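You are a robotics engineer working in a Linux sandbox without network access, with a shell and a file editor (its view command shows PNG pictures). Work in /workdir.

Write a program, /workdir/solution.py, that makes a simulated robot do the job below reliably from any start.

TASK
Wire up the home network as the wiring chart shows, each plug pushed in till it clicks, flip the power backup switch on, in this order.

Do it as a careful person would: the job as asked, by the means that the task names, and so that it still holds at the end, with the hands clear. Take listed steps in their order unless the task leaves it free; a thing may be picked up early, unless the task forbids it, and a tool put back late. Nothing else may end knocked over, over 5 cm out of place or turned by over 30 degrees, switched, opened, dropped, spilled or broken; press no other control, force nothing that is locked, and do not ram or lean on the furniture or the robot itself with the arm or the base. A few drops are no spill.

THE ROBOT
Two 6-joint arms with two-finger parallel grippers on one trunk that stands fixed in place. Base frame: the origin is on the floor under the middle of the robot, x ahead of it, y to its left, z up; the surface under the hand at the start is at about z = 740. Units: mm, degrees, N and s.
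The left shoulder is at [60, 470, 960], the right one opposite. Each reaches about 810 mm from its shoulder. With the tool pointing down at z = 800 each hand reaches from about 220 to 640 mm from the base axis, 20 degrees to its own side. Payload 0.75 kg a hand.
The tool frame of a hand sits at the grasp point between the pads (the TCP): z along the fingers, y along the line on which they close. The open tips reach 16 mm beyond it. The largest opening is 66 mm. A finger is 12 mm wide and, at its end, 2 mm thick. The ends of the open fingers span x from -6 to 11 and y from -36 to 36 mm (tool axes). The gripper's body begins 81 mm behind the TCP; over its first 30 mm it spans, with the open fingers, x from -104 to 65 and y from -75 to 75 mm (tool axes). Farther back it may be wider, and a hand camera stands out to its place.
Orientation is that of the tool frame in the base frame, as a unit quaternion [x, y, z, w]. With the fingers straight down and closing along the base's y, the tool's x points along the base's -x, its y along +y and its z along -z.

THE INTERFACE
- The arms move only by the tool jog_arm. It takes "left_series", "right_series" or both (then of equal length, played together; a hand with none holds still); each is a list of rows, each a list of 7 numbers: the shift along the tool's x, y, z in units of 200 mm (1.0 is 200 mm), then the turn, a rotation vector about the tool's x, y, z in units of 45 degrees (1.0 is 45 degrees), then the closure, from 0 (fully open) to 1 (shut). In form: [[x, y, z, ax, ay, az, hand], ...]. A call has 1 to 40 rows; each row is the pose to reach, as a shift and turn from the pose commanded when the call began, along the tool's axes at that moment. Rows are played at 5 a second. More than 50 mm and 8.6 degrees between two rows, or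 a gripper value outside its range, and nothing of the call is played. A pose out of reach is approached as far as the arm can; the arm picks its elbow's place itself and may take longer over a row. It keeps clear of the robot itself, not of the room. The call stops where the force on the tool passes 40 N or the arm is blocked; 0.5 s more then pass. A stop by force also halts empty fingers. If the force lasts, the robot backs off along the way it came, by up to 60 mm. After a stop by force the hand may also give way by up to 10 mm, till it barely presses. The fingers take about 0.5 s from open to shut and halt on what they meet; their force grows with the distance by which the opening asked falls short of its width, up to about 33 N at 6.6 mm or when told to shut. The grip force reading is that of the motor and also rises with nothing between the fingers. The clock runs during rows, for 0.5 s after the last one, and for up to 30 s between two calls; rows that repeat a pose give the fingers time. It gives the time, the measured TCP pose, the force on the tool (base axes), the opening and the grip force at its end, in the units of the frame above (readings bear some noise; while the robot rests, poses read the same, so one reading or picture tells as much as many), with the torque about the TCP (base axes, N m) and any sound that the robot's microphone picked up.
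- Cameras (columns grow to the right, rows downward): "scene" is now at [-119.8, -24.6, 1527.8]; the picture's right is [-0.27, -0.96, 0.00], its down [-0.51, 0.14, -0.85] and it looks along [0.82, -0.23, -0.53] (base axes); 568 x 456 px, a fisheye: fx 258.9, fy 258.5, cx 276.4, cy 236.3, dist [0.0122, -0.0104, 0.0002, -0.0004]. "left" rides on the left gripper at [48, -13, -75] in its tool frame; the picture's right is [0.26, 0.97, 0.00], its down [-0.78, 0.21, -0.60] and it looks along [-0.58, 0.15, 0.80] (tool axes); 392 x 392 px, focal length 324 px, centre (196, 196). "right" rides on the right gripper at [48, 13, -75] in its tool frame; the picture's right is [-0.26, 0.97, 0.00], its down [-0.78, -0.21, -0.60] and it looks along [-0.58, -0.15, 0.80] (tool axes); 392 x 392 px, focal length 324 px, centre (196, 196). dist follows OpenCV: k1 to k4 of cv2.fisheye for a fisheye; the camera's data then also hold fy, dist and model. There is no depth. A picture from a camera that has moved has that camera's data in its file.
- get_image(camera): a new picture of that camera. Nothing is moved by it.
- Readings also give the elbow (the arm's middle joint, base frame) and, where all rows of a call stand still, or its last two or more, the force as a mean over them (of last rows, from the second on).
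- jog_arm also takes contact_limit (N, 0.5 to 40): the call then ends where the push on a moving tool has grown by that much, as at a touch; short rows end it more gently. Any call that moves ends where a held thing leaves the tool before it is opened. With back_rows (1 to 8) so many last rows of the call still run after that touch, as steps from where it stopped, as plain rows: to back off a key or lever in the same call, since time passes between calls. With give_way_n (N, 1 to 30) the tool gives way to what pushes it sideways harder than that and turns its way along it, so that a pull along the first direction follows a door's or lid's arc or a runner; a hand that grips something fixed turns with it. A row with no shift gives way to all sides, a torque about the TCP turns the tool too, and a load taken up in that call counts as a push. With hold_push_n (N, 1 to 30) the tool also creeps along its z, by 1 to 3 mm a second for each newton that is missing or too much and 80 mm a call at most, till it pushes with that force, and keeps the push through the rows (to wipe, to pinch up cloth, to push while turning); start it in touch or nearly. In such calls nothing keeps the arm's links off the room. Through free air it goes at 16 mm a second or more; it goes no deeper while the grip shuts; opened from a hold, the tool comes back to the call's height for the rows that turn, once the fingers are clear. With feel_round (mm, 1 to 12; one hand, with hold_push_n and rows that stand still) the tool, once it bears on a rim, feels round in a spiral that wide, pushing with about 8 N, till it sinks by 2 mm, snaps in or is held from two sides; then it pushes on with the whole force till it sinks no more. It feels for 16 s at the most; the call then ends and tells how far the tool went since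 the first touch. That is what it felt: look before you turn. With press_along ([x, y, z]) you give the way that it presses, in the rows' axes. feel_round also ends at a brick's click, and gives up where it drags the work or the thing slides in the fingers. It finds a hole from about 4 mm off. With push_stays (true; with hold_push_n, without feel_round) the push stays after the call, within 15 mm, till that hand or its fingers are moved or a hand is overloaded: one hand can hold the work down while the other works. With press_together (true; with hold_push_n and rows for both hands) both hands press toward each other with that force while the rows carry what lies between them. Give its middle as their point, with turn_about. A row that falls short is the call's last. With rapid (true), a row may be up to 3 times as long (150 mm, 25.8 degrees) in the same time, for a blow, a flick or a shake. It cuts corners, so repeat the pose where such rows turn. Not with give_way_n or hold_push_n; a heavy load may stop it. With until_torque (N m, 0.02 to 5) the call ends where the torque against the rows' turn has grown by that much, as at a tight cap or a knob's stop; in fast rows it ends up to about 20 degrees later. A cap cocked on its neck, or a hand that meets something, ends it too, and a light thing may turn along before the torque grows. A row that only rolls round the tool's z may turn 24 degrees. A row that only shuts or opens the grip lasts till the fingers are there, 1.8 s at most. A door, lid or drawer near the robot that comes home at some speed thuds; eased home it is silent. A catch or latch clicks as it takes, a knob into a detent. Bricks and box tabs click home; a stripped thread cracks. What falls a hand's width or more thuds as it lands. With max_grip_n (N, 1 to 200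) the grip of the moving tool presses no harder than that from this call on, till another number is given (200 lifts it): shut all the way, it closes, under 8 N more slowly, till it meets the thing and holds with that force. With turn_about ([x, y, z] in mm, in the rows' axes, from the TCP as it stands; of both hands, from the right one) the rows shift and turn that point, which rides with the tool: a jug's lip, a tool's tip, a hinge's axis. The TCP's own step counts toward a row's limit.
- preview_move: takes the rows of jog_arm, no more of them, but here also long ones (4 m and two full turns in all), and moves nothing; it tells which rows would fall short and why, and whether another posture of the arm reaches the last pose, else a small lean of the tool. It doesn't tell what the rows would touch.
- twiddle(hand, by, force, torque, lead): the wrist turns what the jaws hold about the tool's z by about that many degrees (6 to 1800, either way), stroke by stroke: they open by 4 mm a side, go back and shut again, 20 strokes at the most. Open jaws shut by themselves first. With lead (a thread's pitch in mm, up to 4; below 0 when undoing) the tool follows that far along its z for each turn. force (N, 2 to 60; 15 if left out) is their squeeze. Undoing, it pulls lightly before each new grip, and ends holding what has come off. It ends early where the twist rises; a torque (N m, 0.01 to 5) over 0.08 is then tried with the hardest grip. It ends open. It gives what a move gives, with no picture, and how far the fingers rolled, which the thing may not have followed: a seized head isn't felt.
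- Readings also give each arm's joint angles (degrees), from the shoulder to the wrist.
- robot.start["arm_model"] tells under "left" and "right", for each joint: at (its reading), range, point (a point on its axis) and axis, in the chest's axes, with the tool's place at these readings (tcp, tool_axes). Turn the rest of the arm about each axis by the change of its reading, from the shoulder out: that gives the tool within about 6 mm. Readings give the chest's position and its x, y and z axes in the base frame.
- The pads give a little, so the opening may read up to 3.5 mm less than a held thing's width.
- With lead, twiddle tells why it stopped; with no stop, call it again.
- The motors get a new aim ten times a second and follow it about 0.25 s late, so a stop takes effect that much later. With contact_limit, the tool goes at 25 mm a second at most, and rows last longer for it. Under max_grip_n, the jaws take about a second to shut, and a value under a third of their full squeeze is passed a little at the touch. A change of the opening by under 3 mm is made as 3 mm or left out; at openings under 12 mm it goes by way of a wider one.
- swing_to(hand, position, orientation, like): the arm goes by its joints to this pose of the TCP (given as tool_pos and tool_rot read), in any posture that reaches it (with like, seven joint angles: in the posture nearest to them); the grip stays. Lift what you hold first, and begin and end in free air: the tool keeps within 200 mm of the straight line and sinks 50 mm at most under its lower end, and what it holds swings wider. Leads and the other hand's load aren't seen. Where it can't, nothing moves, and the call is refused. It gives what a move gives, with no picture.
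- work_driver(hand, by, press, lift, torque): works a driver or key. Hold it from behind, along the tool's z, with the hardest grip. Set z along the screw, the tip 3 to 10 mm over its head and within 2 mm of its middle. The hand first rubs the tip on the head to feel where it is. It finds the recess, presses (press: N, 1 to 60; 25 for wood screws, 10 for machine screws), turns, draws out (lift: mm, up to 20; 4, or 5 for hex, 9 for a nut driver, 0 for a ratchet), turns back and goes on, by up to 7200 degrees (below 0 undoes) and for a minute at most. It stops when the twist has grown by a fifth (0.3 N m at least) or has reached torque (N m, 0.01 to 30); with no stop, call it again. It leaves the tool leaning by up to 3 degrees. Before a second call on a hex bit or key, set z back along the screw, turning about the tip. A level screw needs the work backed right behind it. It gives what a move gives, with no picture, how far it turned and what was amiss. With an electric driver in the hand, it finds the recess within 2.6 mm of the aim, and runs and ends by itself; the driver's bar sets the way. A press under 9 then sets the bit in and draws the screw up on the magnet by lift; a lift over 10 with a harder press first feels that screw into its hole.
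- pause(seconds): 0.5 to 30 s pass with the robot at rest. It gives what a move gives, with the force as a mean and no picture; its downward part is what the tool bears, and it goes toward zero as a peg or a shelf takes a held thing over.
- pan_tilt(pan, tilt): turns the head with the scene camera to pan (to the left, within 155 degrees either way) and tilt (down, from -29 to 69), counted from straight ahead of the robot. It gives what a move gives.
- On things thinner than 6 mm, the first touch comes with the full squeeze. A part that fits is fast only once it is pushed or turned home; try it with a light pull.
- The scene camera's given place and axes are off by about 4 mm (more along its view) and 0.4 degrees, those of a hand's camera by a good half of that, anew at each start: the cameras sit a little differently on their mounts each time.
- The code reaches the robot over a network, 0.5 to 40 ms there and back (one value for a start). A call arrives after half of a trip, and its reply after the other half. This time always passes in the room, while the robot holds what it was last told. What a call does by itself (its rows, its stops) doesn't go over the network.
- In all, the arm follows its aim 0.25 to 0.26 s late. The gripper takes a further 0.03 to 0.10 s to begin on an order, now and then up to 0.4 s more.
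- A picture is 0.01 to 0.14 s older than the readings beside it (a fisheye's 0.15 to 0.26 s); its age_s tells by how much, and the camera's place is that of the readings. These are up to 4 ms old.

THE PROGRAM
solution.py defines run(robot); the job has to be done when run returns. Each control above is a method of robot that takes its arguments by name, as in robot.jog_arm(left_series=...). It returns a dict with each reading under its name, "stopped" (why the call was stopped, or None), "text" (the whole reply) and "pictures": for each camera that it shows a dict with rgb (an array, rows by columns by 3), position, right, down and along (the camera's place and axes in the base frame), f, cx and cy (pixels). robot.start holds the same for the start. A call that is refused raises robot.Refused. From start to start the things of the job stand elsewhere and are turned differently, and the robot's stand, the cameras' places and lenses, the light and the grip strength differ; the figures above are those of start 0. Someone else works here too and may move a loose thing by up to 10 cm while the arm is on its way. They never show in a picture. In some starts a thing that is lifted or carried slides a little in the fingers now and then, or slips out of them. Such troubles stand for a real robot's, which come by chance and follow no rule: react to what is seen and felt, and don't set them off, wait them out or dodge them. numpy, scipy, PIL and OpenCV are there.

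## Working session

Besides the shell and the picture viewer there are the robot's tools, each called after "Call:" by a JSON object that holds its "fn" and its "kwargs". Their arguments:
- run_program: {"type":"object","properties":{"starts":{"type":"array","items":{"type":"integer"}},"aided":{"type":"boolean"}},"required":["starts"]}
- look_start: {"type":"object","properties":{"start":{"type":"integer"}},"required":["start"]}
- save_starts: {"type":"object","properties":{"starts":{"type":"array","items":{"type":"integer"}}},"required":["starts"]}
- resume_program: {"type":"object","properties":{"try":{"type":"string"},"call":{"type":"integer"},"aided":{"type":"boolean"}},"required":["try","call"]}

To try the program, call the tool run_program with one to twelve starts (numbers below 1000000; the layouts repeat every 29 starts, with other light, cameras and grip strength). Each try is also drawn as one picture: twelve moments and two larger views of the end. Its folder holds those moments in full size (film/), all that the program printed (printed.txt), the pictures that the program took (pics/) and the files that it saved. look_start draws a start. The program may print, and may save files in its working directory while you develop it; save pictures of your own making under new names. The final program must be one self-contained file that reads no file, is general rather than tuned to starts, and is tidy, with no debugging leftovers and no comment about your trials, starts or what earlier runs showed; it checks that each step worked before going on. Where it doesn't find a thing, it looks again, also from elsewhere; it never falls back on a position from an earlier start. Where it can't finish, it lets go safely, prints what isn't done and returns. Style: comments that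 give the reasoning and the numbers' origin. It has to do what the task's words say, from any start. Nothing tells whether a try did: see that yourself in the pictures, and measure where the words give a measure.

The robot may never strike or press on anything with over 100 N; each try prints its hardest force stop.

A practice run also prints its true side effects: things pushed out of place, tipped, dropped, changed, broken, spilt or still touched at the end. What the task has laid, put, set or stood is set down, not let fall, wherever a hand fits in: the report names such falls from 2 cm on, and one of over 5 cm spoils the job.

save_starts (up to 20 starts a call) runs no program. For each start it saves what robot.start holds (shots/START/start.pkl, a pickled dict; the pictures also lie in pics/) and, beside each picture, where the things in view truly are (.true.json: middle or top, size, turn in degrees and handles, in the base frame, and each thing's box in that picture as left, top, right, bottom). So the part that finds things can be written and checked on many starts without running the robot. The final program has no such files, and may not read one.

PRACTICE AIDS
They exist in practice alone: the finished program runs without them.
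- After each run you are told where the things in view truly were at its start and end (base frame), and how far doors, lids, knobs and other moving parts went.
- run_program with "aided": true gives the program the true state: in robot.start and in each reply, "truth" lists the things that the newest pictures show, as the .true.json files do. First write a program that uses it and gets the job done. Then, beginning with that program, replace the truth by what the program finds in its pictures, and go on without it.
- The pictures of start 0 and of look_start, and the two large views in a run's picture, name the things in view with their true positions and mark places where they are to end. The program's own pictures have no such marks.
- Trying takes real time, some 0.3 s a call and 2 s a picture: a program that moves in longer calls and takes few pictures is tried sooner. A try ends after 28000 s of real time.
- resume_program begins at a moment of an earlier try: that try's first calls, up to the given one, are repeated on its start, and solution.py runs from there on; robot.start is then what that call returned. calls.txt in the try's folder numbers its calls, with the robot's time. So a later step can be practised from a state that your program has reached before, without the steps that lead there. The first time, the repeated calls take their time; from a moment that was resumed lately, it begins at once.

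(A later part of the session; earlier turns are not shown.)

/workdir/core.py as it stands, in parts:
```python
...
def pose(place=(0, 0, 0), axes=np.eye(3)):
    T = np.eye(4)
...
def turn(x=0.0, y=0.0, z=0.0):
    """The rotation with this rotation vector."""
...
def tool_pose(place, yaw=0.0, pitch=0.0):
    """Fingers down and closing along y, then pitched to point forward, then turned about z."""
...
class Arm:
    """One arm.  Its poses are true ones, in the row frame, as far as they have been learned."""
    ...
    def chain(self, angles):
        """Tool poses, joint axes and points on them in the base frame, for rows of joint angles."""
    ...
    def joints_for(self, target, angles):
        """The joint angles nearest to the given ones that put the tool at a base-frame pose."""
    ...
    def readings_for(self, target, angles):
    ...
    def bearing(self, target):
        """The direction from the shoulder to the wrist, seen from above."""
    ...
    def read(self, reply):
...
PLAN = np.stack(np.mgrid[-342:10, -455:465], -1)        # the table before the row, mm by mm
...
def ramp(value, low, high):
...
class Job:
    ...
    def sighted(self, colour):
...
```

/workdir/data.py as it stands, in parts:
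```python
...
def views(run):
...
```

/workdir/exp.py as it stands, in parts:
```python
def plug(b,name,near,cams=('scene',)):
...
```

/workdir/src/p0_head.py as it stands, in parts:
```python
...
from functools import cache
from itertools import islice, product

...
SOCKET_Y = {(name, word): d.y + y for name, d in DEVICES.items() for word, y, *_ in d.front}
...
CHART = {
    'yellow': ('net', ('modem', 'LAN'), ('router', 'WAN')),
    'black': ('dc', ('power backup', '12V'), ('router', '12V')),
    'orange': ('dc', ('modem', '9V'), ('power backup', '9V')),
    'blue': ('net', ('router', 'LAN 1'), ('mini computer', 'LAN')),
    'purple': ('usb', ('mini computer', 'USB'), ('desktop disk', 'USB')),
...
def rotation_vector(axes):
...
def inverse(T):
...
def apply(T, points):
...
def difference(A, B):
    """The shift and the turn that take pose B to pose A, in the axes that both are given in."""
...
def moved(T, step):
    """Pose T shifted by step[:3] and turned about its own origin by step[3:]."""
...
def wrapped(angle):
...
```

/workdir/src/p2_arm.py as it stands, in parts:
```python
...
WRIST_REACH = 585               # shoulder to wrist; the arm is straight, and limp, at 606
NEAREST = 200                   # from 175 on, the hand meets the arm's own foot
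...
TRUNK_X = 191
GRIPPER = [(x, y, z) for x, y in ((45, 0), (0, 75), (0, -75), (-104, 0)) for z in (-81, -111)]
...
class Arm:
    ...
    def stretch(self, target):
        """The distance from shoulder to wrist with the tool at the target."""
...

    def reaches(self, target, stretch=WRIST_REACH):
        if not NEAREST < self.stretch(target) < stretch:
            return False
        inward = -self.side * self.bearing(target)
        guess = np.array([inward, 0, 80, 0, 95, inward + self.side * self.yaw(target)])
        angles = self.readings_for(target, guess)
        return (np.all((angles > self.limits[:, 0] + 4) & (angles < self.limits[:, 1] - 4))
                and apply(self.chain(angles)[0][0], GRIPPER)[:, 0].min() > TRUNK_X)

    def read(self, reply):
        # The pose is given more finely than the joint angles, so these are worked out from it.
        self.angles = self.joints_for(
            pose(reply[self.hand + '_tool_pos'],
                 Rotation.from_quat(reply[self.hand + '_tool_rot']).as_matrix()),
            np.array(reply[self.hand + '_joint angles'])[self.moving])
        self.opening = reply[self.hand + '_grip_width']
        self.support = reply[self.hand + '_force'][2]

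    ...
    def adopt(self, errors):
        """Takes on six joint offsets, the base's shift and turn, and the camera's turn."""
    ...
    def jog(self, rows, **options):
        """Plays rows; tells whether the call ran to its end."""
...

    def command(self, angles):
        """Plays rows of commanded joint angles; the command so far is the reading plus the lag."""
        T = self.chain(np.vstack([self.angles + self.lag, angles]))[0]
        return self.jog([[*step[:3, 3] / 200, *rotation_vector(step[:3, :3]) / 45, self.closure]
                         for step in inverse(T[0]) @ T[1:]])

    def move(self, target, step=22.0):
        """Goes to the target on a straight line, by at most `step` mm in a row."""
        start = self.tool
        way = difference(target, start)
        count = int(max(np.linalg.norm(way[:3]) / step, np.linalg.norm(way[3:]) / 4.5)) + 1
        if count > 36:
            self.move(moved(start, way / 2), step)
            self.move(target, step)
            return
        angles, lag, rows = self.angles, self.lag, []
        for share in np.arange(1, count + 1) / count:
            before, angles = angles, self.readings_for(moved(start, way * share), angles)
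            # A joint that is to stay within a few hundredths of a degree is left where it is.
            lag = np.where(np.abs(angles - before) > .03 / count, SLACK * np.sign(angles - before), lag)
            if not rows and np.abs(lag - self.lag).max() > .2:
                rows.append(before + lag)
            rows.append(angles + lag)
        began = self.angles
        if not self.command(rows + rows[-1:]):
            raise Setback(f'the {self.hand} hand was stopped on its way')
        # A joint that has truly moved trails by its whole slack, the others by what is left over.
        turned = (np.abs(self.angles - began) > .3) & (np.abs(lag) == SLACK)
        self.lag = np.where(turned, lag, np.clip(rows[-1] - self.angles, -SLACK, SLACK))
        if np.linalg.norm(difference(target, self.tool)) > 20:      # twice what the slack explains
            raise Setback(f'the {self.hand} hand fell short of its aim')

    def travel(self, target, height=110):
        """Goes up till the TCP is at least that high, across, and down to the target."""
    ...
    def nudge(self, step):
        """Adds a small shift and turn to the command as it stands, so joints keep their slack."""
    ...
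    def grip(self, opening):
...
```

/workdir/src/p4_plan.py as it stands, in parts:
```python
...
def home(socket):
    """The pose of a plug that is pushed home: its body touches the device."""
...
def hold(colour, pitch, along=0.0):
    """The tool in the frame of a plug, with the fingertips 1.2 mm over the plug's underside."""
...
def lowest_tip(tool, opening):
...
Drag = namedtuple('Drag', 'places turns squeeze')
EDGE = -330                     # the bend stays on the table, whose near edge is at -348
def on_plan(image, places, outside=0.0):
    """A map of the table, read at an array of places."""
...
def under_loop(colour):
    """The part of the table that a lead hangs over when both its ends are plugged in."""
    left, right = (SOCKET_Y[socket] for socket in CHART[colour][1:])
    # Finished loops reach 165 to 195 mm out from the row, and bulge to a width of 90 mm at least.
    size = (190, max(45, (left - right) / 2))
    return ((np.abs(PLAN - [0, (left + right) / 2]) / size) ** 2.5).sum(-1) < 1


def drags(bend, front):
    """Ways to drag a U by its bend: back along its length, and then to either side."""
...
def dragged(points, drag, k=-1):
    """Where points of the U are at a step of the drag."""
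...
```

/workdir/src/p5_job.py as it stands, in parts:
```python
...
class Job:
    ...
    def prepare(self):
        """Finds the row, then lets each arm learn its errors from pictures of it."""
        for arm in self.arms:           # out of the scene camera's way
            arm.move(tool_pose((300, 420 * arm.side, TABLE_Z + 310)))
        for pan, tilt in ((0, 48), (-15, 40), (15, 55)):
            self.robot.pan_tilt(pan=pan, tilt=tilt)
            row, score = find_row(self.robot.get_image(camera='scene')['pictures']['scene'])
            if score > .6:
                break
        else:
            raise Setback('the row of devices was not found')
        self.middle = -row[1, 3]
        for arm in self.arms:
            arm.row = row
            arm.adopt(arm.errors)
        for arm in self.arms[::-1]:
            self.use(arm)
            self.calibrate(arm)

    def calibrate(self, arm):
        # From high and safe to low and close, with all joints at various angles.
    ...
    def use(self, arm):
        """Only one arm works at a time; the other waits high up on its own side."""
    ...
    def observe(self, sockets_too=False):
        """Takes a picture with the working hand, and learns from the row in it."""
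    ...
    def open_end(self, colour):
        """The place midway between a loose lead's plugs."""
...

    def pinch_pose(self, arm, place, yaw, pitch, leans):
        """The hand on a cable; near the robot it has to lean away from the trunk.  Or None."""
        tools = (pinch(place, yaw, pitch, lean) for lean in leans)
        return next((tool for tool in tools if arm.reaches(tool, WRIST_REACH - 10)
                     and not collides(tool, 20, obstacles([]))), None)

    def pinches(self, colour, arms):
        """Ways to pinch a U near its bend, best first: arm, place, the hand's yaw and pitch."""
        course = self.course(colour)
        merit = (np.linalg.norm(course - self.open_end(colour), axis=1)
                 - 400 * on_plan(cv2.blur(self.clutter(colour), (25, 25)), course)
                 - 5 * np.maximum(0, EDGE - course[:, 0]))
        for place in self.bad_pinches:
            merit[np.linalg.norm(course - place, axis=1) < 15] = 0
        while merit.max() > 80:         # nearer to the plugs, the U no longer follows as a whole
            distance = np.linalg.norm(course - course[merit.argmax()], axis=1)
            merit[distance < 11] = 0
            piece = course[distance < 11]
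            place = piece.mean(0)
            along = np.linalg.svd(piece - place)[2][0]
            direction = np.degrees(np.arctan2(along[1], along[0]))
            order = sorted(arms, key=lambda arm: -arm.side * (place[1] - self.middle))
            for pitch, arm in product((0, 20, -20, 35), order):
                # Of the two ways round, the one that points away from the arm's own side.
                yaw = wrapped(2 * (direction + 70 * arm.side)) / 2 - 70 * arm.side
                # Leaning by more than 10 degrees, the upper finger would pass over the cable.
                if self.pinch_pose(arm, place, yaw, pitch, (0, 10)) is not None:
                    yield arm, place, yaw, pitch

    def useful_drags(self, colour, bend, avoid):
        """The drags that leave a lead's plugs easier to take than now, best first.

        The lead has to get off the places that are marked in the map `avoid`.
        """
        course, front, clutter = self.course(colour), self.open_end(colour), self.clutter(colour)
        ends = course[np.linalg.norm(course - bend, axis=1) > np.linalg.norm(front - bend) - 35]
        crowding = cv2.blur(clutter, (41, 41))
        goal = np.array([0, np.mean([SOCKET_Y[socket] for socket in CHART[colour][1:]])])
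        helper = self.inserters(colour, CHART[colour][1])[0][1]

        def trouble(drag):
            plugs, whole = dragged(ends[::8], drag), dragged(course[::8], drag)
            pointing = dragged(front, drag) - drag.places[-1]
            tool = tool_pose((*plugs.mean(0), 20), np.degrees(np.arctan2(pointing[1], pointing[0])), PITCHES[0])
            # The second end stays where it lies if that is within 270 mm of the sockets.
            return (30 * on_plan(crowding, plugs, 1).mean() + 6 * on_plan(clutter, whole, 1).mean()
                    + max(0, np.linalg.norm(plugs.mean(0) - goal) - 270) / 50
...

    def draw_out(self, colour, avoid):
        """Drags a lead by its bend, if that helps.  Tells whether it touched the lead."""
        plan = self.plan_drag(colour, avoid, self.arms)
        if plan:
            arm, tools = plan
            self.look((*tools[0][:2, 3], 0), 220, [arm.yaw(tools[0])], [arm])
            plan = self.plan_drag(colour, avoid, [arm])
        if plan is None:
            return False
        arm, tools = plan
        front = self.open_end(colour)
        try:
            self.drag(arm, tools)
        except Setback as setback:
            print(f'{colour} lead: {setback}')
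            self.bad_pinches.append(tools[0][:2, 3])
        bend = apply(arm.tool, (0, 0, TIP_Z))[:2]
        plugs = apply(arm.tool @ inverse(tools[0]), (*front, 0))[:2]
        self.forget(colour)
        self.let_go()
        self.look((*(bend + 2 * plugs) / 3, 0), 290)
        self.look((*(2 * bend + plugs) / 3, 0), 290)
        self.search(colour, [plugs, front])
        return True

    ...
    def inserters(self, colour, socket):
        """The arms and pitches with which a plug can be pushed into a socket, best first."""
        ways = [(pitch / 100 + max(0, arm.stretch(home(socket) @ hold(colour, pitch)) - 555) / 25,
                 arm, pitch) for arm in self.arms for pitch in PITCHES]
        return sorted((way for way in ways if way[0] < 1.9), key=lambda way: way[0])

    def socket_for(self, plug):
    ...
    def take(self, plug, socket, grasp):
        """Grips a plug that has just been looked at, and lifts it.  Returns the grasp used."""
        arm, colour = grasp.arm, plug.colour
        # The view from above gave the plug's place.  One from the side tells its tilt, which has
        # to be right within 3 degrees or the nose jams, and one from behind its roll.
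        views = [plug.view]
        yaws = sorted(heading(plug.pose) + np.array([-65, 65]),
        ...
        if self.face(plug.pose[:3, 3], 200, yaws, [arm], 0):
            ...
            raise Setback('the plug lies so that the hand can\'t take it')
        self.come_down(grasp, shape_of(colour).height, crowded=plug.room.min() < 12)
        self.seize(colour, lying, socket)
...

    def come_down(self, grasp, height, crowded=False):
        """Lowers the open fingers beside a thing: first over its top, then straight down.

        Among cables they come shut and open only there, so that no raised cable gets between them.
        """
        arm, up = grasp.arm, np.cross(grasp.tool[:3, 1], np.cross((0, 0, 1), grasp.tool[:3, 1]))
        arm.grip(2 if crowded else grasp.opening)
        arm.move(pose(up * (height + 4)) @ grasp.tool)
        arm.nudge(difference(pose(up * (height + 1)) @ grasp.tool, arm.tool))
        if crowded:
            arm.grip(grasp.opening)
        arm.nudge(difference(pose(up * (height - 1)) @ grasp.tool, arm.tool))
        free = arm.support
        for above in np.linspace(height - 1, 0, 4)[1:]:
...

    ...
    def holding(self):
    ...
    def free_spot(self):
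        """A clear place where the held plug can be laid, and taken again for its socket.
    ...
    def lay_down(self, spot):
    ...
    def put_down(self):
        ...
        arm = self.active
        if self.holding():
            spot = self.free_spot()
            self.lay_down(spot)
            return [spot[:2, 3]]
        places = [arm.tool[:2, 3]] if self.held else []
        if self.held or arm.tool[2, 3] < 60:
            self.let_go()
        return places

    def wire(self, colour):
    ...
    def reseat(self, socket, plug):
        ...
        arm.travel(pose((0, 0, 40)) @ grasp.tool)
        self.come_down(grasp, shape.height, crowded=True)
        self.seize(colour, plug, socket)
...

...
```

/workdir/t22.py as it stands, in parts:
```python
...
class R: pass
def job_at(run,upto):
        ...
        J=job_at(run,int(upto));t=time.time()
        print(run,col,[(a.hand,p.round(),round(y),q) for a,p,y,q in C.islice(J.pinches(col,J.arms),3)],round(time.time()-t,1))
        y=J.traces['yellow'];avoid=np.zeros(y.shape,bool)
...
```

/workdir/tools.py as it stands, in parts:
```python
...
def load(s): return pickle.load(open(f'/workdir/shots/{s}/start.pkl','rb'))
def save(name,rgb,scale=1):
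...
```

View /workdir/v/a.png

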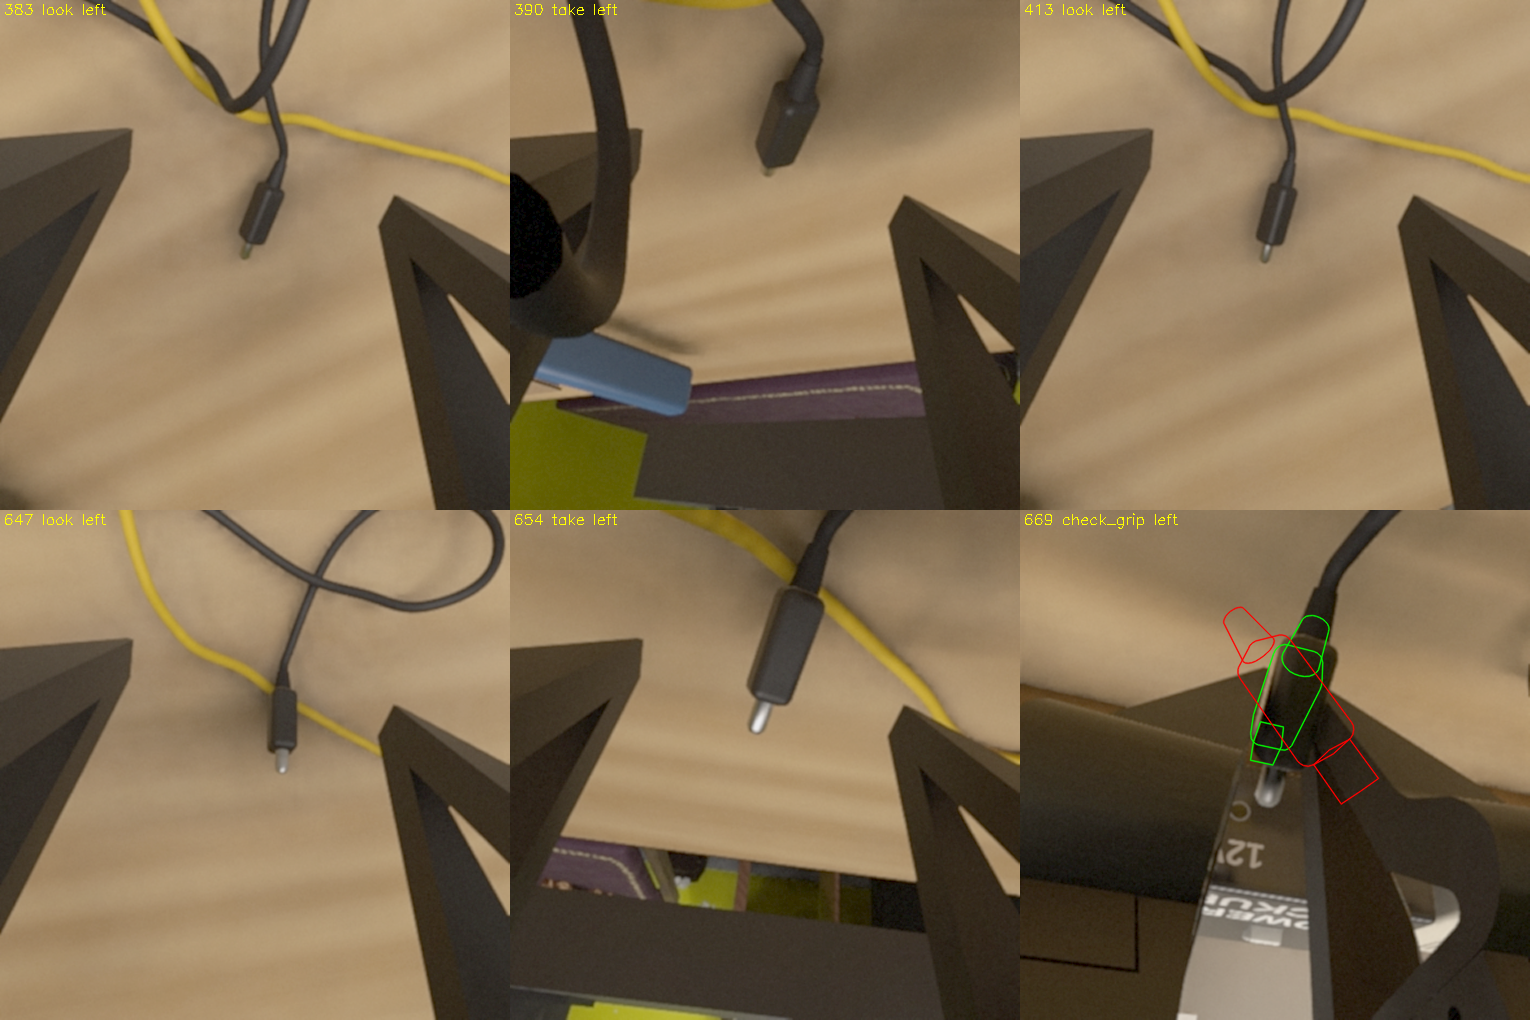

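```bash
cd /workdir; python tr.py 025_start3 -a | cut -c1-200 | head -22; python t10.py 025_start3 770 781 | cut -c1-200; python t9.py 025_start3 292 317 368 377 761 783
```

```text
025_start3 [1072] H 14 m 1 b 1
   [48] SWEEP 0 n=12
   [78] yellow [-102 163] yaw -2 x0.0 left p23 304 room [14 14] cov 0 end 1 [-1 0 1] H
   [132] yellow [-100 102] yaw -39 x0.0 left p30 22 room [14 14] cov 0 end 2 [-39 1 0] H
   [187] black [-69 217] yaw -2 x0.0 left p22 66 room [14 14] cov 0 end 1 [-2 1 4] H
   [244] black [-92 188] yaw 41 x0.0 left p22 135 room [14 14] cov 0 end 2 [41 2 4] H
   [316] DRAG orange from call 291 right [(-190, -79, 120), (-254, -117, 120), (-254, -117, 120)] -> [(-99, -67, 34), (-160, 1, 42)]
   [321] orange [-160 1] yaw 42 x0.0 left p22 256 room [14 14] cov 0 end 1 [42 1 -1] H
   [376] orange [-141 66] yaw -59 x0.0 left p22 None room [3 0] cov 3 end 2 [-59 0 0] lay [-190 48] -77
   [415] CHECK pop ye0.0/0.99 or0.3/0.97 bl2.6/0.85 bl0.0/0.00 bl0.0/0.00 bl0.0/0.00 bl0.0/0.00 ye0.1/0.96 4
   [415] SWEEP black 0 n=8
   [420] black [-71 53] yaw -28 x0.0 left p22 66 room [14 9] cov 0 end 2 [-27 8 4] H
   [473] orange [-193 116] yaw -91 x0.0 left p22 185 room [1 14] cov 0 end 2 [-91 2 2] H
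   [525] blue [-40 -257] yaw -22 x0.0 right p42 -22 room [14 14] cov 0 end 1 [-21 -3 -1] b H
   [609] blue [-127 -228] yaw -63 x0.0 right p22 -131 room [14 14] cov 1 end 2 [-63 2 -2] H
   [663] purple [-181 -335] yaw 3 x0.0 right p22 -175 room [14 14] cov 0 end 1 [3 1 -3] H
   [713] purple [-162 -379] yaw -79 x0.0 right p22 -300 room [14 14] cov 0 end 2 [-79 3 -1] H
   [787] DRAG green from call 759 right [(-226, -24, 65), (-300, 11, 66), (-303, -314, 148)] -> [(-184, -194, 28), (-155, -187, 68)]
   [811] CHECK pop pu2.1/0.91 pu1.6/0.91 bl2.0/0.91 bl0.0/0.00 bl0.0/0.00 bl0.0/0.00 ye-0.3/0.94 bl1.9/0.88 bl2.8/0.87 or3.3/0.88 or0.2/0.97 ye-0.2/0.98 9
   [811] SWEEP blue 0 n=3
   [817] blue [-75 -50] yaw 38 x0.0 right p42 -22 room [14 14] cov 0 end 2 [38 1 -2] H
   [905] DRAG green from call 871 right [(-280, -278, 142), (-302, -302, 139), (-303, -364, 156)] -> [(-220, -180, 88), (-283, -179, 69)]
770 3 cmd [ 0.3  0.9 -1.5] pos [316.9  18.2 757.3] q [62.3 53.  63.9 -0.3 60.7 -1.4] F [-5. -9.  2.]   
771 3 cmd [-0.1  0.1 -2.8] pos [317.3  18.7 756.9] q [62.3 53.6 62.9 -0.1 61.5 -1.6] F [-4. -6.  4.]   
772 3 cmd [0. 0. 0.] pos [316.9  19.3 757. ] q [62.3 53.6 62.9  0.  61.4 -1.7] F [-2. -3.  8.]   
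773 4 cmd [ 2.5  2.6 35.1] pos [317.2  16.2 767.9] q [62.2 52.1 63.5 -0.3 62.6 -1.2] F [ 4.  8. -5.]   
774 10 cmd [-79.4  33.   14. ] pos [245.6  52.7 776.2] q [64.2 59.1 49.9 17.9 77.8 -4.5] F [ -5. -11.   1.]   
775 11 cmd [ 54.1 -80.8  -7.6] pos [241.  -46.5 768.6] q [ 59.6  42.4  85.3  19.4  61.8 -48.9] F [ 4.  8. -4.]   
776 11 cmd [ 59.6 -97.6 -15. ] pos [ 242.8 -158.3  774.8] q [ 51.4  28.9 110.9  19.2  51.7 -92. ] F [ 5.  5. -4.]   
777 12 cmd [  37.6 -109.7  -22.7] pos [ 244.5 -273.1  775.9] q [  34.8   24.5  123.9   20.    55.4 -131. ] F [ 2.  3. -2.]  pop 
778 6 cmd [ -2.7  -3.4 -28.9] pos [ 242.2 -276.7  754.8] q [  34.6   28.5  123.4   20.4   53.5 -132.2] F [-6. -3. 13.]   
779 3 cmd [0. 0. 0.] pos [ 240.5 -280.4  756.1] q [  34.3   28.5  123.5   19.8   54.4 -132. ] F [-0. -6. 10.]   
780 7 cmd [-9.   1.  58.8] pos [ 234.9 -277.   802.7] q [  35.4   19.6  124.9   18.7   60.5 -128.3] F [ 4.  2. -5.]   
```

View /workdir/v/a.png

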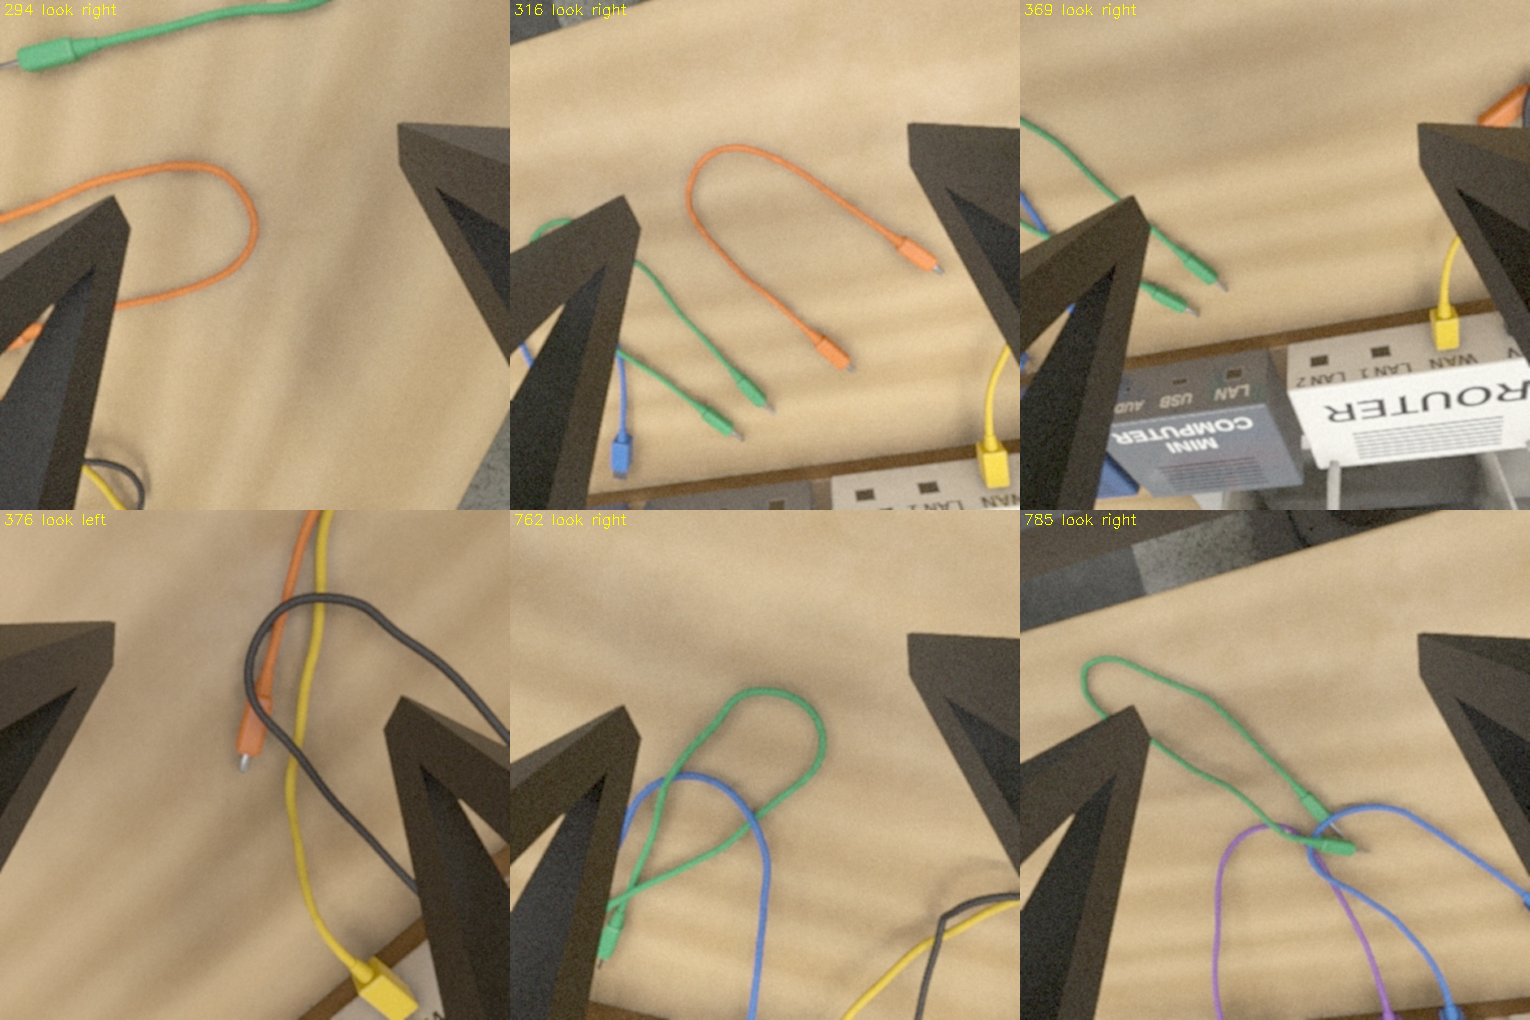

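```bash
cd /workdir; cat > t23.py <<'E'
from t22 import *
J=job_at('025_start0',0);a=J.arms[0]
def q(T):
    inward=-a.side*a.bearing(T);return a.readings_for(T,np.array([inward,0,80,0,95,inward+a.side*a.yaw(T)]))
np.set_printoptions(linewidth=200,suppress=True)
ys=np.arange(100,440,30)
for pitch,yaw,z in ((22,0,20),(22,-20,20),(22,-40,20),(30,-20,20),(22,-20,90),(22,0,50),(34,0,50)):
    print('pitch',pitch,'yaw',yaw,'z',z,' row y (base-85):',ys)
    for x in (-20,-60,-120,-180,-240,-300) if z!=50 else (-20,-70):
        print('  ',x,np.array([q(C.tool_pose((x,y,z),yaw,pitch))[4] for y in ys]).round().astype(int))
E
python t23.py
```

```text
pitch 22 yaw 0 z 20  row y (base-85): [100 130 160 190 220 250 280 310 340 370 400 430]
   -20 [35 32 29 26 23 21 19 17 16 16 16 16]
   -60 [32 28 25 22 19 17 15 13 11 11 11 11]
   -120 [28 24 21 18 15 12 10  7  5  3  3  5]
   -180 [26 23 20 17 14 11  9  7 -5 -4 -4 -5]
   -240 [ 26  23  20  17  15  13  12  12  12 -12 -12  12]
   -300 [ 27  24  22  20  18  17  17  18  20 -21 -21  20]
pitch 22 yaw -20 z 20  row y (base-85): [100 130 160 190 220 250 280 310 340 370 400 430]
   -20 [28 26 23 21 20 18 18 18 18 19 21 23]
   -60 [24 21 18 16 15 13 13 13 14 15 17 19]
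   -120 [19 16 13 10  8  6  5  6  8 10 12 14]
   -180 [16 13 10  7  4 -2 -2 -4 -6  9 11 13]
   -240 [ 16  13  10   9  -8  -8  -9 -11  12  13  14  15]
   -300 [ 18  15  14  13  13  15  17 -19 -20  21  20  19]
pitch 22 yaw -40 z 20  row y (base-85): [100 130 160 190 220 250 280 310 340 370 400 430]
   -20 [28 26 25 24 24 24 24 25 27 28 30 32]
   -60 [23 21 19 19 19 19 20 21 22 24 26 29]
   -120 [15 13 12 11 11 12 14 15 17 19 22 24]
   -180 [10  7  5  5  6  8 10 12 14 17 19 22]
   -240 [ 6  3 -1 -3 -6  9 11 13 15 17 19 21]
   -300 [  8   7  -7  -9 -12 -14  17  19  19  20  20  21]
pitch 30 yaw -20 z 20  row y (base-85): [100 130 160 190 220 250 280 310 340 370 400 430]
   -20 [16 13 11  8  6  6  7  8 10 12 15 17]
   -60 [13 10  7  4  2 -2 -4  7  9 11 14 16]
   -120 [ 12   9   7  -6  -6  -7  -9 -10  12  14  16  17]
   -180 [ 14  13  12  13 -13 -15 -16 -17  19  19  20  21]
   -240 [ 18  18  18  19  20 -22 -24 -26 -27  27  27  26]
   -300 [ 22  22  23  24  27  30  34 -38 -40  38  35  32]
pitch 22 yaw -20 z 90  row y (base-85): [100 130 160 190 220 250 280 310 340 370 400 430]
   -20 [37 35 33 31 29 29 28 28 28 29 30 32]
   -60 [33 31 29 27 25 24 24 24 24 25 27 28]
   -120 [29 26 24 22 20 19 19 19 19 21 22 24]
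   -180 [26 24 21 19 17 15 14 14 15 17 19 22]
   -240 [26 23 20 18 15 13 12 12 13 16 19 22]
   -300 [27 25 22 20 18 15 13 12 14 17 22 26]
pitch 22 yaw 0 z 50  row y (base-85): [100 130 160 190 220 250 280 310 340 370 400 430]
   -20 [38 35 32 30 27 25 23 22 21 20 20 21]
   -70 [34 31 28 25 23 20 18 16 15 14 14 15]
pitch 34 yaw 0 z 50  row y (base-85): [100 130 160 190 220 250 280 310 340 370 400 430]
   -20 [28 25 22 19 16 13 10  7  4  2  1  4]
   -70 [27 24 21 18 16 13 11  8 -7 -6 -6 -7]
```

```bash
cd /workdir; cat > t24.py <<'E'
from t22 import *
from scipy.spatial.transform import Rotation as Ro
np.set_printoptions(linewidth=200,suppress=True,precision=1)
import glob
def rows(run,i,a,L):
    h=a.hand
    j=max(k for k in range(i) if h+'_tool_pos' in L[k][2]);a.read(L[j][2]);q=a.angles.copy()
    # commanded pose unknown: take the reading (within the slack)
    T0=a.chain(q)[0][0];out=[]
    for r in L[i][1][h+'_series']:
        T=T0@C.pose(np.array(r[:3])*200,C.turn(*np.array(r[3:6])*45));q=a.joints_for(T,q);out.append(q)
    return a.angles.copy(),np.array(out)
for d in sorted(glob.glob('runs/02[0125]_start*')):
    run=d[5:]
    try: L=pickle.load(open(d+'/log.pkl','rb'))
    except: continue
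    r=R();r.start=L[0][2];A={h:C.Arm(r,h,C.pose()) for h in('left','right')};big=[]
    for i,(n,k,rep) in enumerate(L):
        if n!='jog_arm': continue
        h='left' if 'left_series' in k else 'right';msg=str(rep.get(h+' hand out of reach, approached as far as the arm can',''))
        q6=abs(rep[h+'_joint angles'][5])
        if 'posture' in msg or (q6<10 and len(k[h+'_series'])>3):
            q0,Q=rows(run,i,A[h],L);d5=np.diff(np.r_[q0[3],Q[:,3]])
            if 'posture' in msg: print(run,i,'FAIL',msg[:6],msg[-32:],'q6',np.r_[q0[4],Q[:5,4]],'d5',d5[:5])
            else: big.append((round(np.abs(d5).max()),round(np.abs(Q[:,4]).min())))
    if big: print(run,'ok',sorted(big)[::-1][:5])
E
python t24.py
```

```text
020_start0 ok [(28, 8), (25, 7)]
020_start1 ok [(30, 4), (29, 3)]
020_start2 ok [(27, 5), (25, 3), (21, 4), (12, 7), (8, 4)]
020_start3 ok [(29, 3), (25, 6)]
020_start4 ok [(25, 6), (25, 5), (4, 7)]
020_start5 ok [(22, 9), (21, 8)]
020_start6 ok [(28, 6), (26, 5)]
020_start7 ok [(29, 5)]
021_start11 ok [(27, 7), (25, 2)]
021_start2 ok [(27, 4), (25, 3)]
022_start0 ok [(27, 8), (24, 7)]
022_start4 ok [(26, 5), (25, 6), (23, 9)]
022_start5 ok [(22, 9), (21, 8)]
022_start7 ok [(29, 5), (24, 10)]
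025_start0 230 FAIL row 3  short by 7.0 mm and 0.0 degrees) q6 [ 7.3  6.9  6.   7.1  9.1 11.5] d5 [ -0.2 -31.7 -33.9 -20.6 -11. ]
025_start0 259 FAIL row 2  short by 7.0 mm and 1.0 degrees) q6 [ 6.   5.6  4.3  5.8  8.2 10.9] d5 [  0.1 -43.3 -48.7 -19.8  -8.3]
025_start0 260 FAIL row 1  hort by 15.0 mm and 2.0 degrees) q6 [ 5.1  5.8 10.  14.6 14.6] d5 [-84.8 -24.3  -6.9   0. ]
025_start0 261 FAIL row 1  hort by 14.0 mm and 2.0 degrees) q6 [ 4.9  5.8  9.9 14.4 14.4] d5 [-83.7 -22.8  -6.6   0. ]
025_start0 262 FAIL row 1  hort by 12.0 mm and 2.0 degrees) q6 [ 4.2  6.3 10.3 14.6 14.6] d5 [-76.2 -15.4  -5.2   0. ]
025_start0 ok [(49, 6), (26, 9), (24, 7), (12, 7), (1, 8)]
025_start1 14 FAIL row 7  short by 4.0 mm and 1.0 degrees) q6 [50.5 50.1 42.7 35.1 27.3 19.3] d5 [-0.  -0.  -0.6 -0.9 -2.2]
025_start1 ok [(28, 4), (20, 9)]
025_start2 157 FAIL row 18 short by 3.0 mm and 3.0 degrees) q6 [67.7 67.7 64.3 60.7 57.  53.3] d5 [0.3 1.5 1.4 1.4 1.3]
025_start2 ok [(42, 2), (28, 4), (25, 3), (17, 4), (12, 3)]
025_start3 ok [(28, 5), (28, 3)]
025_start5 ok [(22, 9), (20, 8)]
025_start6 ok [(28, 6), (26, 5)]
025_start7 ok [(29, 5)]
025_start8 230 FAIL row 2  short by 8.0 mm and 1.0 degrees) q6 [ 5.   4.6  4.5  6.7  9.  11.6] d5 [ -0.2 -53.4 -31.9 -12.3  -6. ]
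025_start8 231 FAIL row 2  hort by 15.0 mm and 3.0 degrees) q6 [ 4.1  4.1  6.1 10.1 14.4 14.4] d5 [ -0.  -82.6 -15.   -4.8   0. ]
025_start8 232 FAIL row 1  hort by 15.0 mm and 3.0 degrees) q6 [ 3.9  6.1 10.1 14.4 14.4] d5 [-84.5 -13.2  -4.2   0. ]
025_start8 233 FAIL row 1  hort by 15.0 mm and 3.0 degrees) q6 [ 3.4  6.1 10.1 14.3 14.3] d5 [-82.2  -9.9  -3.2   0. ]
025_start8 ok [(27, 6), (23, 6)]
```

```bash
cd /workdir; python - <<'E'
def sub(f,a,b,n=1):
    s=open(f).read(); assert s.count(a)>=1,(f,a); open(f,'w').write(s.replace(a,b,n))
A='src/p2_arm.py';P='src/p4_plan.py';J='src/p5_job.py'
s=open(A).read()
i=s.index('    def reaches(');j=s.index('    def read(')
s=s[:i]+'''    def twin(self, angles):
        """The other posture of the wrist for the same pose: bent the other way, and rolled over."""
        return np.r_[angles[:3], wrapped(angles[3] + 180), -angles[4] - 2 * self.offsets[4],
                     wrapped(angles[5] + 180)]

    def reaches(self, target, stretch=WRIST_REACH):
        if not NEAREST < self.stretch(target) < stretch:
            return False
        inward = -self.side * self.bearing(target)
        guess = np.array([inward, 0, 80, 0, 95, inward + self.side * self.yaw(target)])
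        angles = self.readings_for(target, guess)
        if angles[4] + self.offsets[4] < 0:
            angles = self.twin(angles)
        # The hand's bend from the forearm.  To pitch up beyond the straight wrist, the forearm has
        # to roll round that singular posture, and it needs some degrees to the side for that.
        roll = np.radians(angles[3])
        down, aside = (angles[4] + self.offsets[4]) * np.array([np.cos(roll), abs(np.sin(roll))])
        return ((down > 3 or aside > max(3, -down))
                and np.all((angles > self.limits[:, 0] + 4) & (angles < self.limits[:, 1] - 4))
                and apply(self.chain(angles)[0][0], GRIPPER)[:, 0].min() > TRUNK_X)

'''+s[j:]
i=s.index('    def command(');j=s.index('    def move(')
s=s[:i]+'''    def command(self, angles):
        """Plays rows of commanded joint angles; the command so far is the reading plus the lag."""
        rows = [self.angles + self.lag]
        for row in angles:      # a nearly straight wrist rolls fast; the robot takes 30 degrees a row
            rows.extend(np.linspace(rows[-1], row, int(np.abs(row - rows[-1]).max() / 12) + 2)[1:])
        T = self.chain(rows)[0]
        return all(self.jog([[*step[:3, 3] / 200, *rotation_vector(step[:3, :3]) / 45, self.closure]
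                             for step in inverse(T[first]) @ T[first + 1:first + 41]])
                   for first in range(0, len(T) - 1, 40))

'''+s[j:]
open(A,'w').write(s)
sub(A,"""        if count > 36:
            self.move(moved(start, way / 2), step)
            self.move(target, step)
            return
""","")
sub(A,"""            # A joint that is to stay within""","""            if abs(angles[3]) > 160:    # the forearm's roll is near its stop
                angles = self.twin(angles)
            # A joint that is to stay within""")
sub(P,"""    return ((np.abs(PLAN - [0, (left + right) / 2]) / size) ** 2.5).sum(-1) < 1
""","""    inside = ((np.abs(PLAN - [0, (left + right) / 2]) / size) ** 2.5).sum(-1) < 1
    # Near the row the cables are high, where the fingers are 30 mm wider than at their tips.
    return inside | (PLAN[..., 0] > -100) & (PLAN[..., 1] < left + 35) & (PLAN[..., 1] > right - 35)
""")
s=open(J).read()
i=s.index('    def pinches(');j=s.index('    def draw_out(')
s=s[:i]+'''    def pinches(self, colour, arms):
        """Places near a U's bend, best first, each with the arms, yaws and pitches to pinch it."""
        course = self.course(colour)
        merit = (np.linalg.norm(course - self.open_end(colour), axis=1)
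                 - 400 * on_plan(cv2.blur(self.clutter(colour), (25, 25)), course)
                 - 5 * np.maximum(0, EDGE - course[:, 0]))
        for place in self.bad_pinches:
            merit[np.linalg.norm(course - place, axis=1) < 15] = 0
        while merit.max() > 80:         # nearer to the plugs, the U no longer follows as a whole
            near = np.linalg.norm(course - course[merit.argmax()], axis=1) < 11
            merit[near] = 0
            place = course[near].mean(0)
            along = np.linalg.svd(course[near] - place)[2][0]
            direction = np.degrees(np.arctan2(along[1], along[0]))
            # Of the two ways round, the hand takes the one that points away from its own side.
            ways = [(arm, wrapped(2 * (direction + 70 * arm.side)) / 2 - 70 * arm.side, pitch)
                    for pitch in (0, 20, -20, 35)
                    for arm in sorted(arms, key=lambda arm: -arm.side * (place[1] - self.middle))]
            # Leaning by more than 10 degrees, the upper finger would pass over the cable.
            ways = [way for way in ways if self.pinch_pose(*way, place, (0, 10)) is not None]
            if ways:
                yield place, ways

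    def useful_drags(self, colour, bend, avoid):
        """The drags that leave a lead's plugs easier to take than now, best first.

        The lead has to get off the places that are marked in the map `avoid`.
        """
        course, front, clutter = self.course(colour), self.open_end(colour), self.clutter(colour)
        ends = course[np.linalg.norm(course - bend, axis=1) > np.linalg.norm(front - bend) - 35]
        crowding = cv2.blur(clutter, (41, 41))
        sockets = np.array([(0, SOCKET_Y[socket]) for socket in CHART[colour][1:]])
        _, helper, pitch = self.inserters(colour, CHART[colour][1])[0]

        def trouble(drag):
            plugs, whole = dragged(ends[::8], drag), dragged(course[::8], drag)
            middle = dragged(front, drag)
            pointing = middle - drag.places[-1]
            tool = tool_pose((*plugs.mean(0), 20), np.degrees(np.arctan2(pointing[1], pointing[0])), pitch)
            # When the first end is plugged in, the other one is pulled to within 220 mm of it.
            way = max(sockets - middle, key=np.linalg.norm)
            pulled = plugs + way * max(0, 1 - 220 / np.linalg.norm(way))
            return (30 * on_plan(crowding, plugs, 1).mean() + 6 * on_plan(clutter, whole, 1).mean()
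                    + 5 * on_plan(crowding, pulled, 1).mean() + max(0, np.linalg.norm(way) - 270) / 60
                    + 2 * (not helper.reaches(tool, WRIST_REACH - 15))
                    + 3 * ramp(plugs[:, 0].min(), EDGE + 70, EDGE + 20)
                    + min(5, on_plan(avoid, whole).sum()))

        def effort(drag):
            sweeping = np.mean([on_plan(clutter, dragged(course[::8], drag, k)).mean() for k in (12, 18, 24)])
            return (1 + np.linalg.norm(np.diff(drag.places, axis=0), axis=1).sum() / 600
                    + drag.squeeze / 15 + 3 * sweeping)

        as_it_lies = trouble(Drag([bend], [0], 0))
        options = [(trouble(drag) + effort(drag), drag) for drag in drags(bend, front)]
        return [drag for cost, drag in sorted(options, key=lambda option: option[0])[:25] if cost < as_it_lies]

    def plan_drag(self, colour, avoid, arms):
        """The arm and its poses for dragging a lead to a better place, or None."""
        if len(self.course(colour)) < 400:      # less than a third of a lead
            return None
        for bend, ways in islice(self.pinches(colour, arms), 3):
            options = self.useful_drags(colour, bend, avoid)
            if not options:
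                break
            for drag, (arm, yaw, pitch) in product(options, ways):
                tools = list(takewhile(lambda tool: tool is not None, (
                    self.pinch_pose(arm, yaw + drag.turns[k], pitch, drag.places[k], (0, 10, 20, 30))
                    for k in (31, 23, 15, 7, 0))))
                if len(tools) == 5:
                    return arm, tools[::-1]
        return None

'''+s[j:]
open(J,'w').write(s)
sub(J,"def pinch_pose(self, arm, place, yaw, pitch, leans):","def pinch_pose(self, arm, yaw, pitch, place, leans):")
sub('src/p0_head.py',"import islice, product","import islice, product, takewhile")
sub(J,"""        return sorted((way for way in ways if way[0] < 1.9), key=lambda way: way[0])
""","""        return sorted(((cost, arm, pitch) for cost, arm, pitch in ways
                       if cost < 1.9 and arm.reaches(home(socket) @ hold(colour, pitch), 600)),
                      key=lambda way: way[0])
""")
# shut before descending
sub(J,"""        self.use(arm)
        arm.travel(pose((0, 0, 28)) @ grasp.tool, 90)
        views.append(self.observe())
""","""        self.hover(arm, grasp.tool, 28)
        views.append(self.observe())
""")
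sub(J,"""        self.use(arm)
        arm.travel(pose((0, 0, 30)) @ tools[0], 90)
""","""        self.hover(arm, tools[0], 30)
""")
sub(J,"""        self.use(arm)
        arm.travel(pose((0, 0, 40)) @ grasp.tool)
""","""        self.hover(arm, grasp.tool, 40)
""")
sub(J,'''    def come_down(self, grasp, height, crowded=False):
        """Lowers the open fingers beside a thing: first over its top, then straight down.

        Among cables they come shut and open only there, so that no raised cable gets between them.
        """
        arm, up = grasp.arm, np.cross(grasp.tool[:3, 1], np.cross((0, 0, 1), grasp.tool[:3, 1]))
        arm.grip(2 if crowded else grasp.opening)
        arm.move(pose(up * (height + 4)) @ grasp.tool)
        arm.nudge(difference(pose(up * (height + 1)) @ grasp.tool, arm.tool))
        if crowded:
            arm.grip(grasp.opening)
        arm.nudge(difference(pose(up * (height - 1)) @ grasp.tool, arm.tool))
''','''    def hover(self, arm, tool, height):
        """Brings a hand over a pose.  It comes shut, so no raised cable gets between the fingers."""
        self.use(arm)
        arm.grip(2)
        arm.travel(pose((0, 0, height)) @ tool, 90)

    def come_down(self, grasp, height):
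        """Opens the fingers just over the top of a thing, and lowers them beside it."""
        arm, up = grasp.arm, np.cross(grasp.tool[:3, 1], np.cross((0, 0, 1), grasp.tool[:3, 1]))
        arm.move(pose(up * (height + 5)) @ grasp.tool)
        arm.nudge(difference(pose(up * (height + 2.5)) @ grasp.tool, arm.tool))
        arm.grip(grasp.opening)
        arm.nudge(difference(pose(up * (height - 1)) @ grasp.tool, arm.tool))
''')
sub(J,", crowded=plug.room.min() < 12)",")")
sub(J,", crowded=True)",")")
sub(J,"""        if self.holding():
            spot = self.free_spot()
            self.lay_down(spot)
            return [spot[:2, 3]]
        places""","""        if self.holding():
            spot = self.free_spot()
            try:
                self.lay_down(spot)
                return [spot[:2, 3]]
            except Setback as setback:  # then it goes down right where it is
                print(f'Setback: {setback}')
                arm.move(pose((0, 0, min(0, 3 - lowest_tip(arm.tool, 0)))) @ arm.tool, step=6)
        places""")
E
./build.sh j1.py; sed -i 's/\[(a.hand,p.round(),round(y),q) for a,p,y,q in C.islice(J.pinches(col,J.arms),3)\]/[(p.round(),len(w)) for p,w in C.islice(J.pinches(col,J.arms),3)]/; /plugmask/d' t22.py;  python t22.py 025_start0:black:182 025_start2:black:207 025_start3:orange:291 025_start8:black:182 025_start3:green:759 025_start5:orange:297  025_start6:orange:321 025_start5:green:670 025_start7:green:712; python - <<'E'
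from t22 import *
for s in (2,0):
  J=job_at(f'025_start{s}',0)
  for yo in (-100,0,100):
    for a in J.arms: a.row=C.pose((548,85+yo,740));a.adopt(a.errors)
    print(yo,[(int(C.SOCKET_Y[k]),''.join(f'{a.hand[0]}{p}' for _,a,p in J.inserters(c,k)[:2]),len(J.inserters(c,k))) for c in C.CHART for k in C.CHART[c][1:]])
  break
E
```

```text
025_start0 black [(array([-307.,  236.]), 2), (array([-307.,  266.]), 2), (array([-300.,  228.]), 3)] 0.1
   ('left', [([-306.0, 237.0, 16.0], -57, 10), ([-306.0, 237.0, 16.0], -57, 10), ([-292.0, 162.0, 16.0], -32, 0), ([-282.0, 94.0, 16.0], -12, 0), ([-273.0, 26.0, 16.0], 2, 0)]) 0.5
025_start2 black [] 0.0
   None 0.0
025_start3 orange [(array([-185.,  -88.]), 6), (array([-178.,  -96.]), 6), (array([-188.,  -78.]), 5)] 0.1
   ('left', [([-184.0, -89.0, 18.0], -61, -10), ([-249.0, -129.0, 18.0], -61, -10), ([-250.0, -49.0, 18.0], -92, 1), ([-251.0, 31.0, 18.0], -124, 11), ([-251.0, 112.0, 18.0], -145, 16)]) 0.4
025_start8 black [(array([-272.,  326.]), 4), (array([-273.,  314.]), 4), (array([-266.,  335.]), 4)] 0.1
   None 0.6
025_start3 green [(array([-227.,  -49.]), 7), (array([-238.,  -86.]), 6), (array([-235.,  -91.]), 6)] 0.2
   ('right', [([-220.0, -45.0, 16.0], 30, 0), ([-298.0, -8.0, 16.0], 30, 0), ([-303.0, -124.0, 16.0], 66, 10), ([-300.0, -224.0, 16.0], 96, 20), ([-303.0, -335.0, 16.0], 115, 20)]) 0.6
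025_start5 orange [(array([-239.,  -51.]), 7), (array([-235.,  -60.]), 6), (array([-239.,  -40.]), 6)] 0.1
   ('left', [([-238.0, -58.0, 16.0], -79, 0), ([-279.0, -68.0, 16.0], -79, 0), ([-281.0, -18.0, 16.0], -98, 0), ([-283.0, 33.0, 16.0], -116, 0), ([-285.0, 84.0, 16.0], -132, 0)]) 0.5
025_start6 orange [(array([-171.,  -51.]), 5), (array([-173.,  -41.]), 5), (array([-163.,  -61.]), 3)] 0.1
   ('left', [([-168.0, -57.0, 16.0], -64, 0), ([-277.0, -104.0, 16.0], -64, 0), ([-277.0, -104.0, 16.0], -64, 0), ([-277.0, -104.0, 16.0], -64, 0), ([-277.0, -104.0, 16.0], -64, 0)]) 0.5
025_start5 green [(array([-247.,  -47.]), 7), (array([-252.,  -58.]), 7), (array([-240.,  -38.]), 6)] 0.2
   ('right', [([-243.0, -41.0, 16.0], 58, 0), ([-246.0, -39.0, 16.0], 58, 0), ([-250.0, -128.0, 16.0], 87, 0), ([-253.0, -219.0, 16.0], 116, 0), ([-255.0, -310.0, 16.0], 137, 0)]) 0.7
025_start7 green [(array([-254.,   -8.]), 6), (array([-259.,  -17.]), 6), (array([-246.,   -1.]), 6)] 0.2
   ('right', [([-253.0, -7.0, 18.0], 50, -13), ([-276.0, 12.0, 17.0], 48, -3), ([-277.0, -98.0, 18.0], 81, 8), ([-281.0, -208.0, 18.0], 120, 10), ([-281.0, -319.0, 18.0], 142, 16)]) 1.0
-100 [(304, 'l22l26', 6), (22, 'l42l38', 5), (135, 'l22l26', 6), (66, 'l34l38', 6), (256, 'l22l26', 6), (185, 'l22l26', 6), (-22, 'r38r42', 6), (-131, 'r22r26', 6), (-175, 'r22r26', 6), (-300, 'r22r26', 6), (-219, 'r22r26', 6), (-392, 'r22r26', 5)]
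0 [(304, 'l22l26', 5), (22, 'l22l26', 6), (135, 'l22l26', 6), (66, 'l22l26', 6), (256, 'l22l26', 6), (185, 'l22l26', 6), (-22, 'l30l34', 6), (-131, 'r34r38', 6), (-175, 'r22r26', 6), (-300, 'r22r26', 6), (-219, 'r22r26', 6), (-392, 'r22r26', 6)]
100 [(304, 'l22l26', 3), (22, 'l22l26', 6), (135, 'l22l26', 6), (66, 'l22l26', 6), (256, 'l22l26', 3), (185, 'l22l26', 6), (-22, 'l22l26', 6), (-131, 'l30l34', 6), (-175, 'l42l38', 5), (-300, 'r22r26', 6), (-219, 'r38r42', 6), (-392, 'r22r26', 6)]
```

```bash
cd /workdir; python - <<'E'
from t22 import *
J=job_at('025_start2',207);c=J.course('black');print(len(c),c.min(0),c.max(0),J.open_end('black'),[p.pose[:2,3].round() for p in J.sighted('black')])
im=np.dstack([J.traces['black'],J.clutter('black'),J.traces['yellow']])[::-1,::-1]
J=job_at('025_start8',182);c=J.course('black');print(len(c),c.min(0),c.max(0),J.open_end('black'),[p.pose[:2,3].round() for p in J.sighted('black')])
im2=np.dstack([J.traces['black'],J.clutter('black'),J.traces['yellow']])[::-1,::-1]
b,w=next(J.pinches('black',J.arms));o=J.useful_drags('black',b,np.zeros(J.traces['black'].shape,bool));print([(a.hand,round(y),p) for a,y,p in w],[(d.places[-1].round(),round(d.turns[-1])) for d in o])
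save('a',(np.vstack([im,im2])*255).astype(np.uint8))
E
```

```text
316 [-52 378] [-15 391] [-38.88952741 352.48065685] [array([-44., 323.]), array([-33., 382.])]
738 [-275  276] [-102  348] [-122.02777778  280.78703704] [array([-140., -254.]), array([-120.,  279.]), array([-117.,  341.])]
[('left', -109, 0), ('left', -109, 20), ('left', -109, -20), ('left', -109, 35)] []
```

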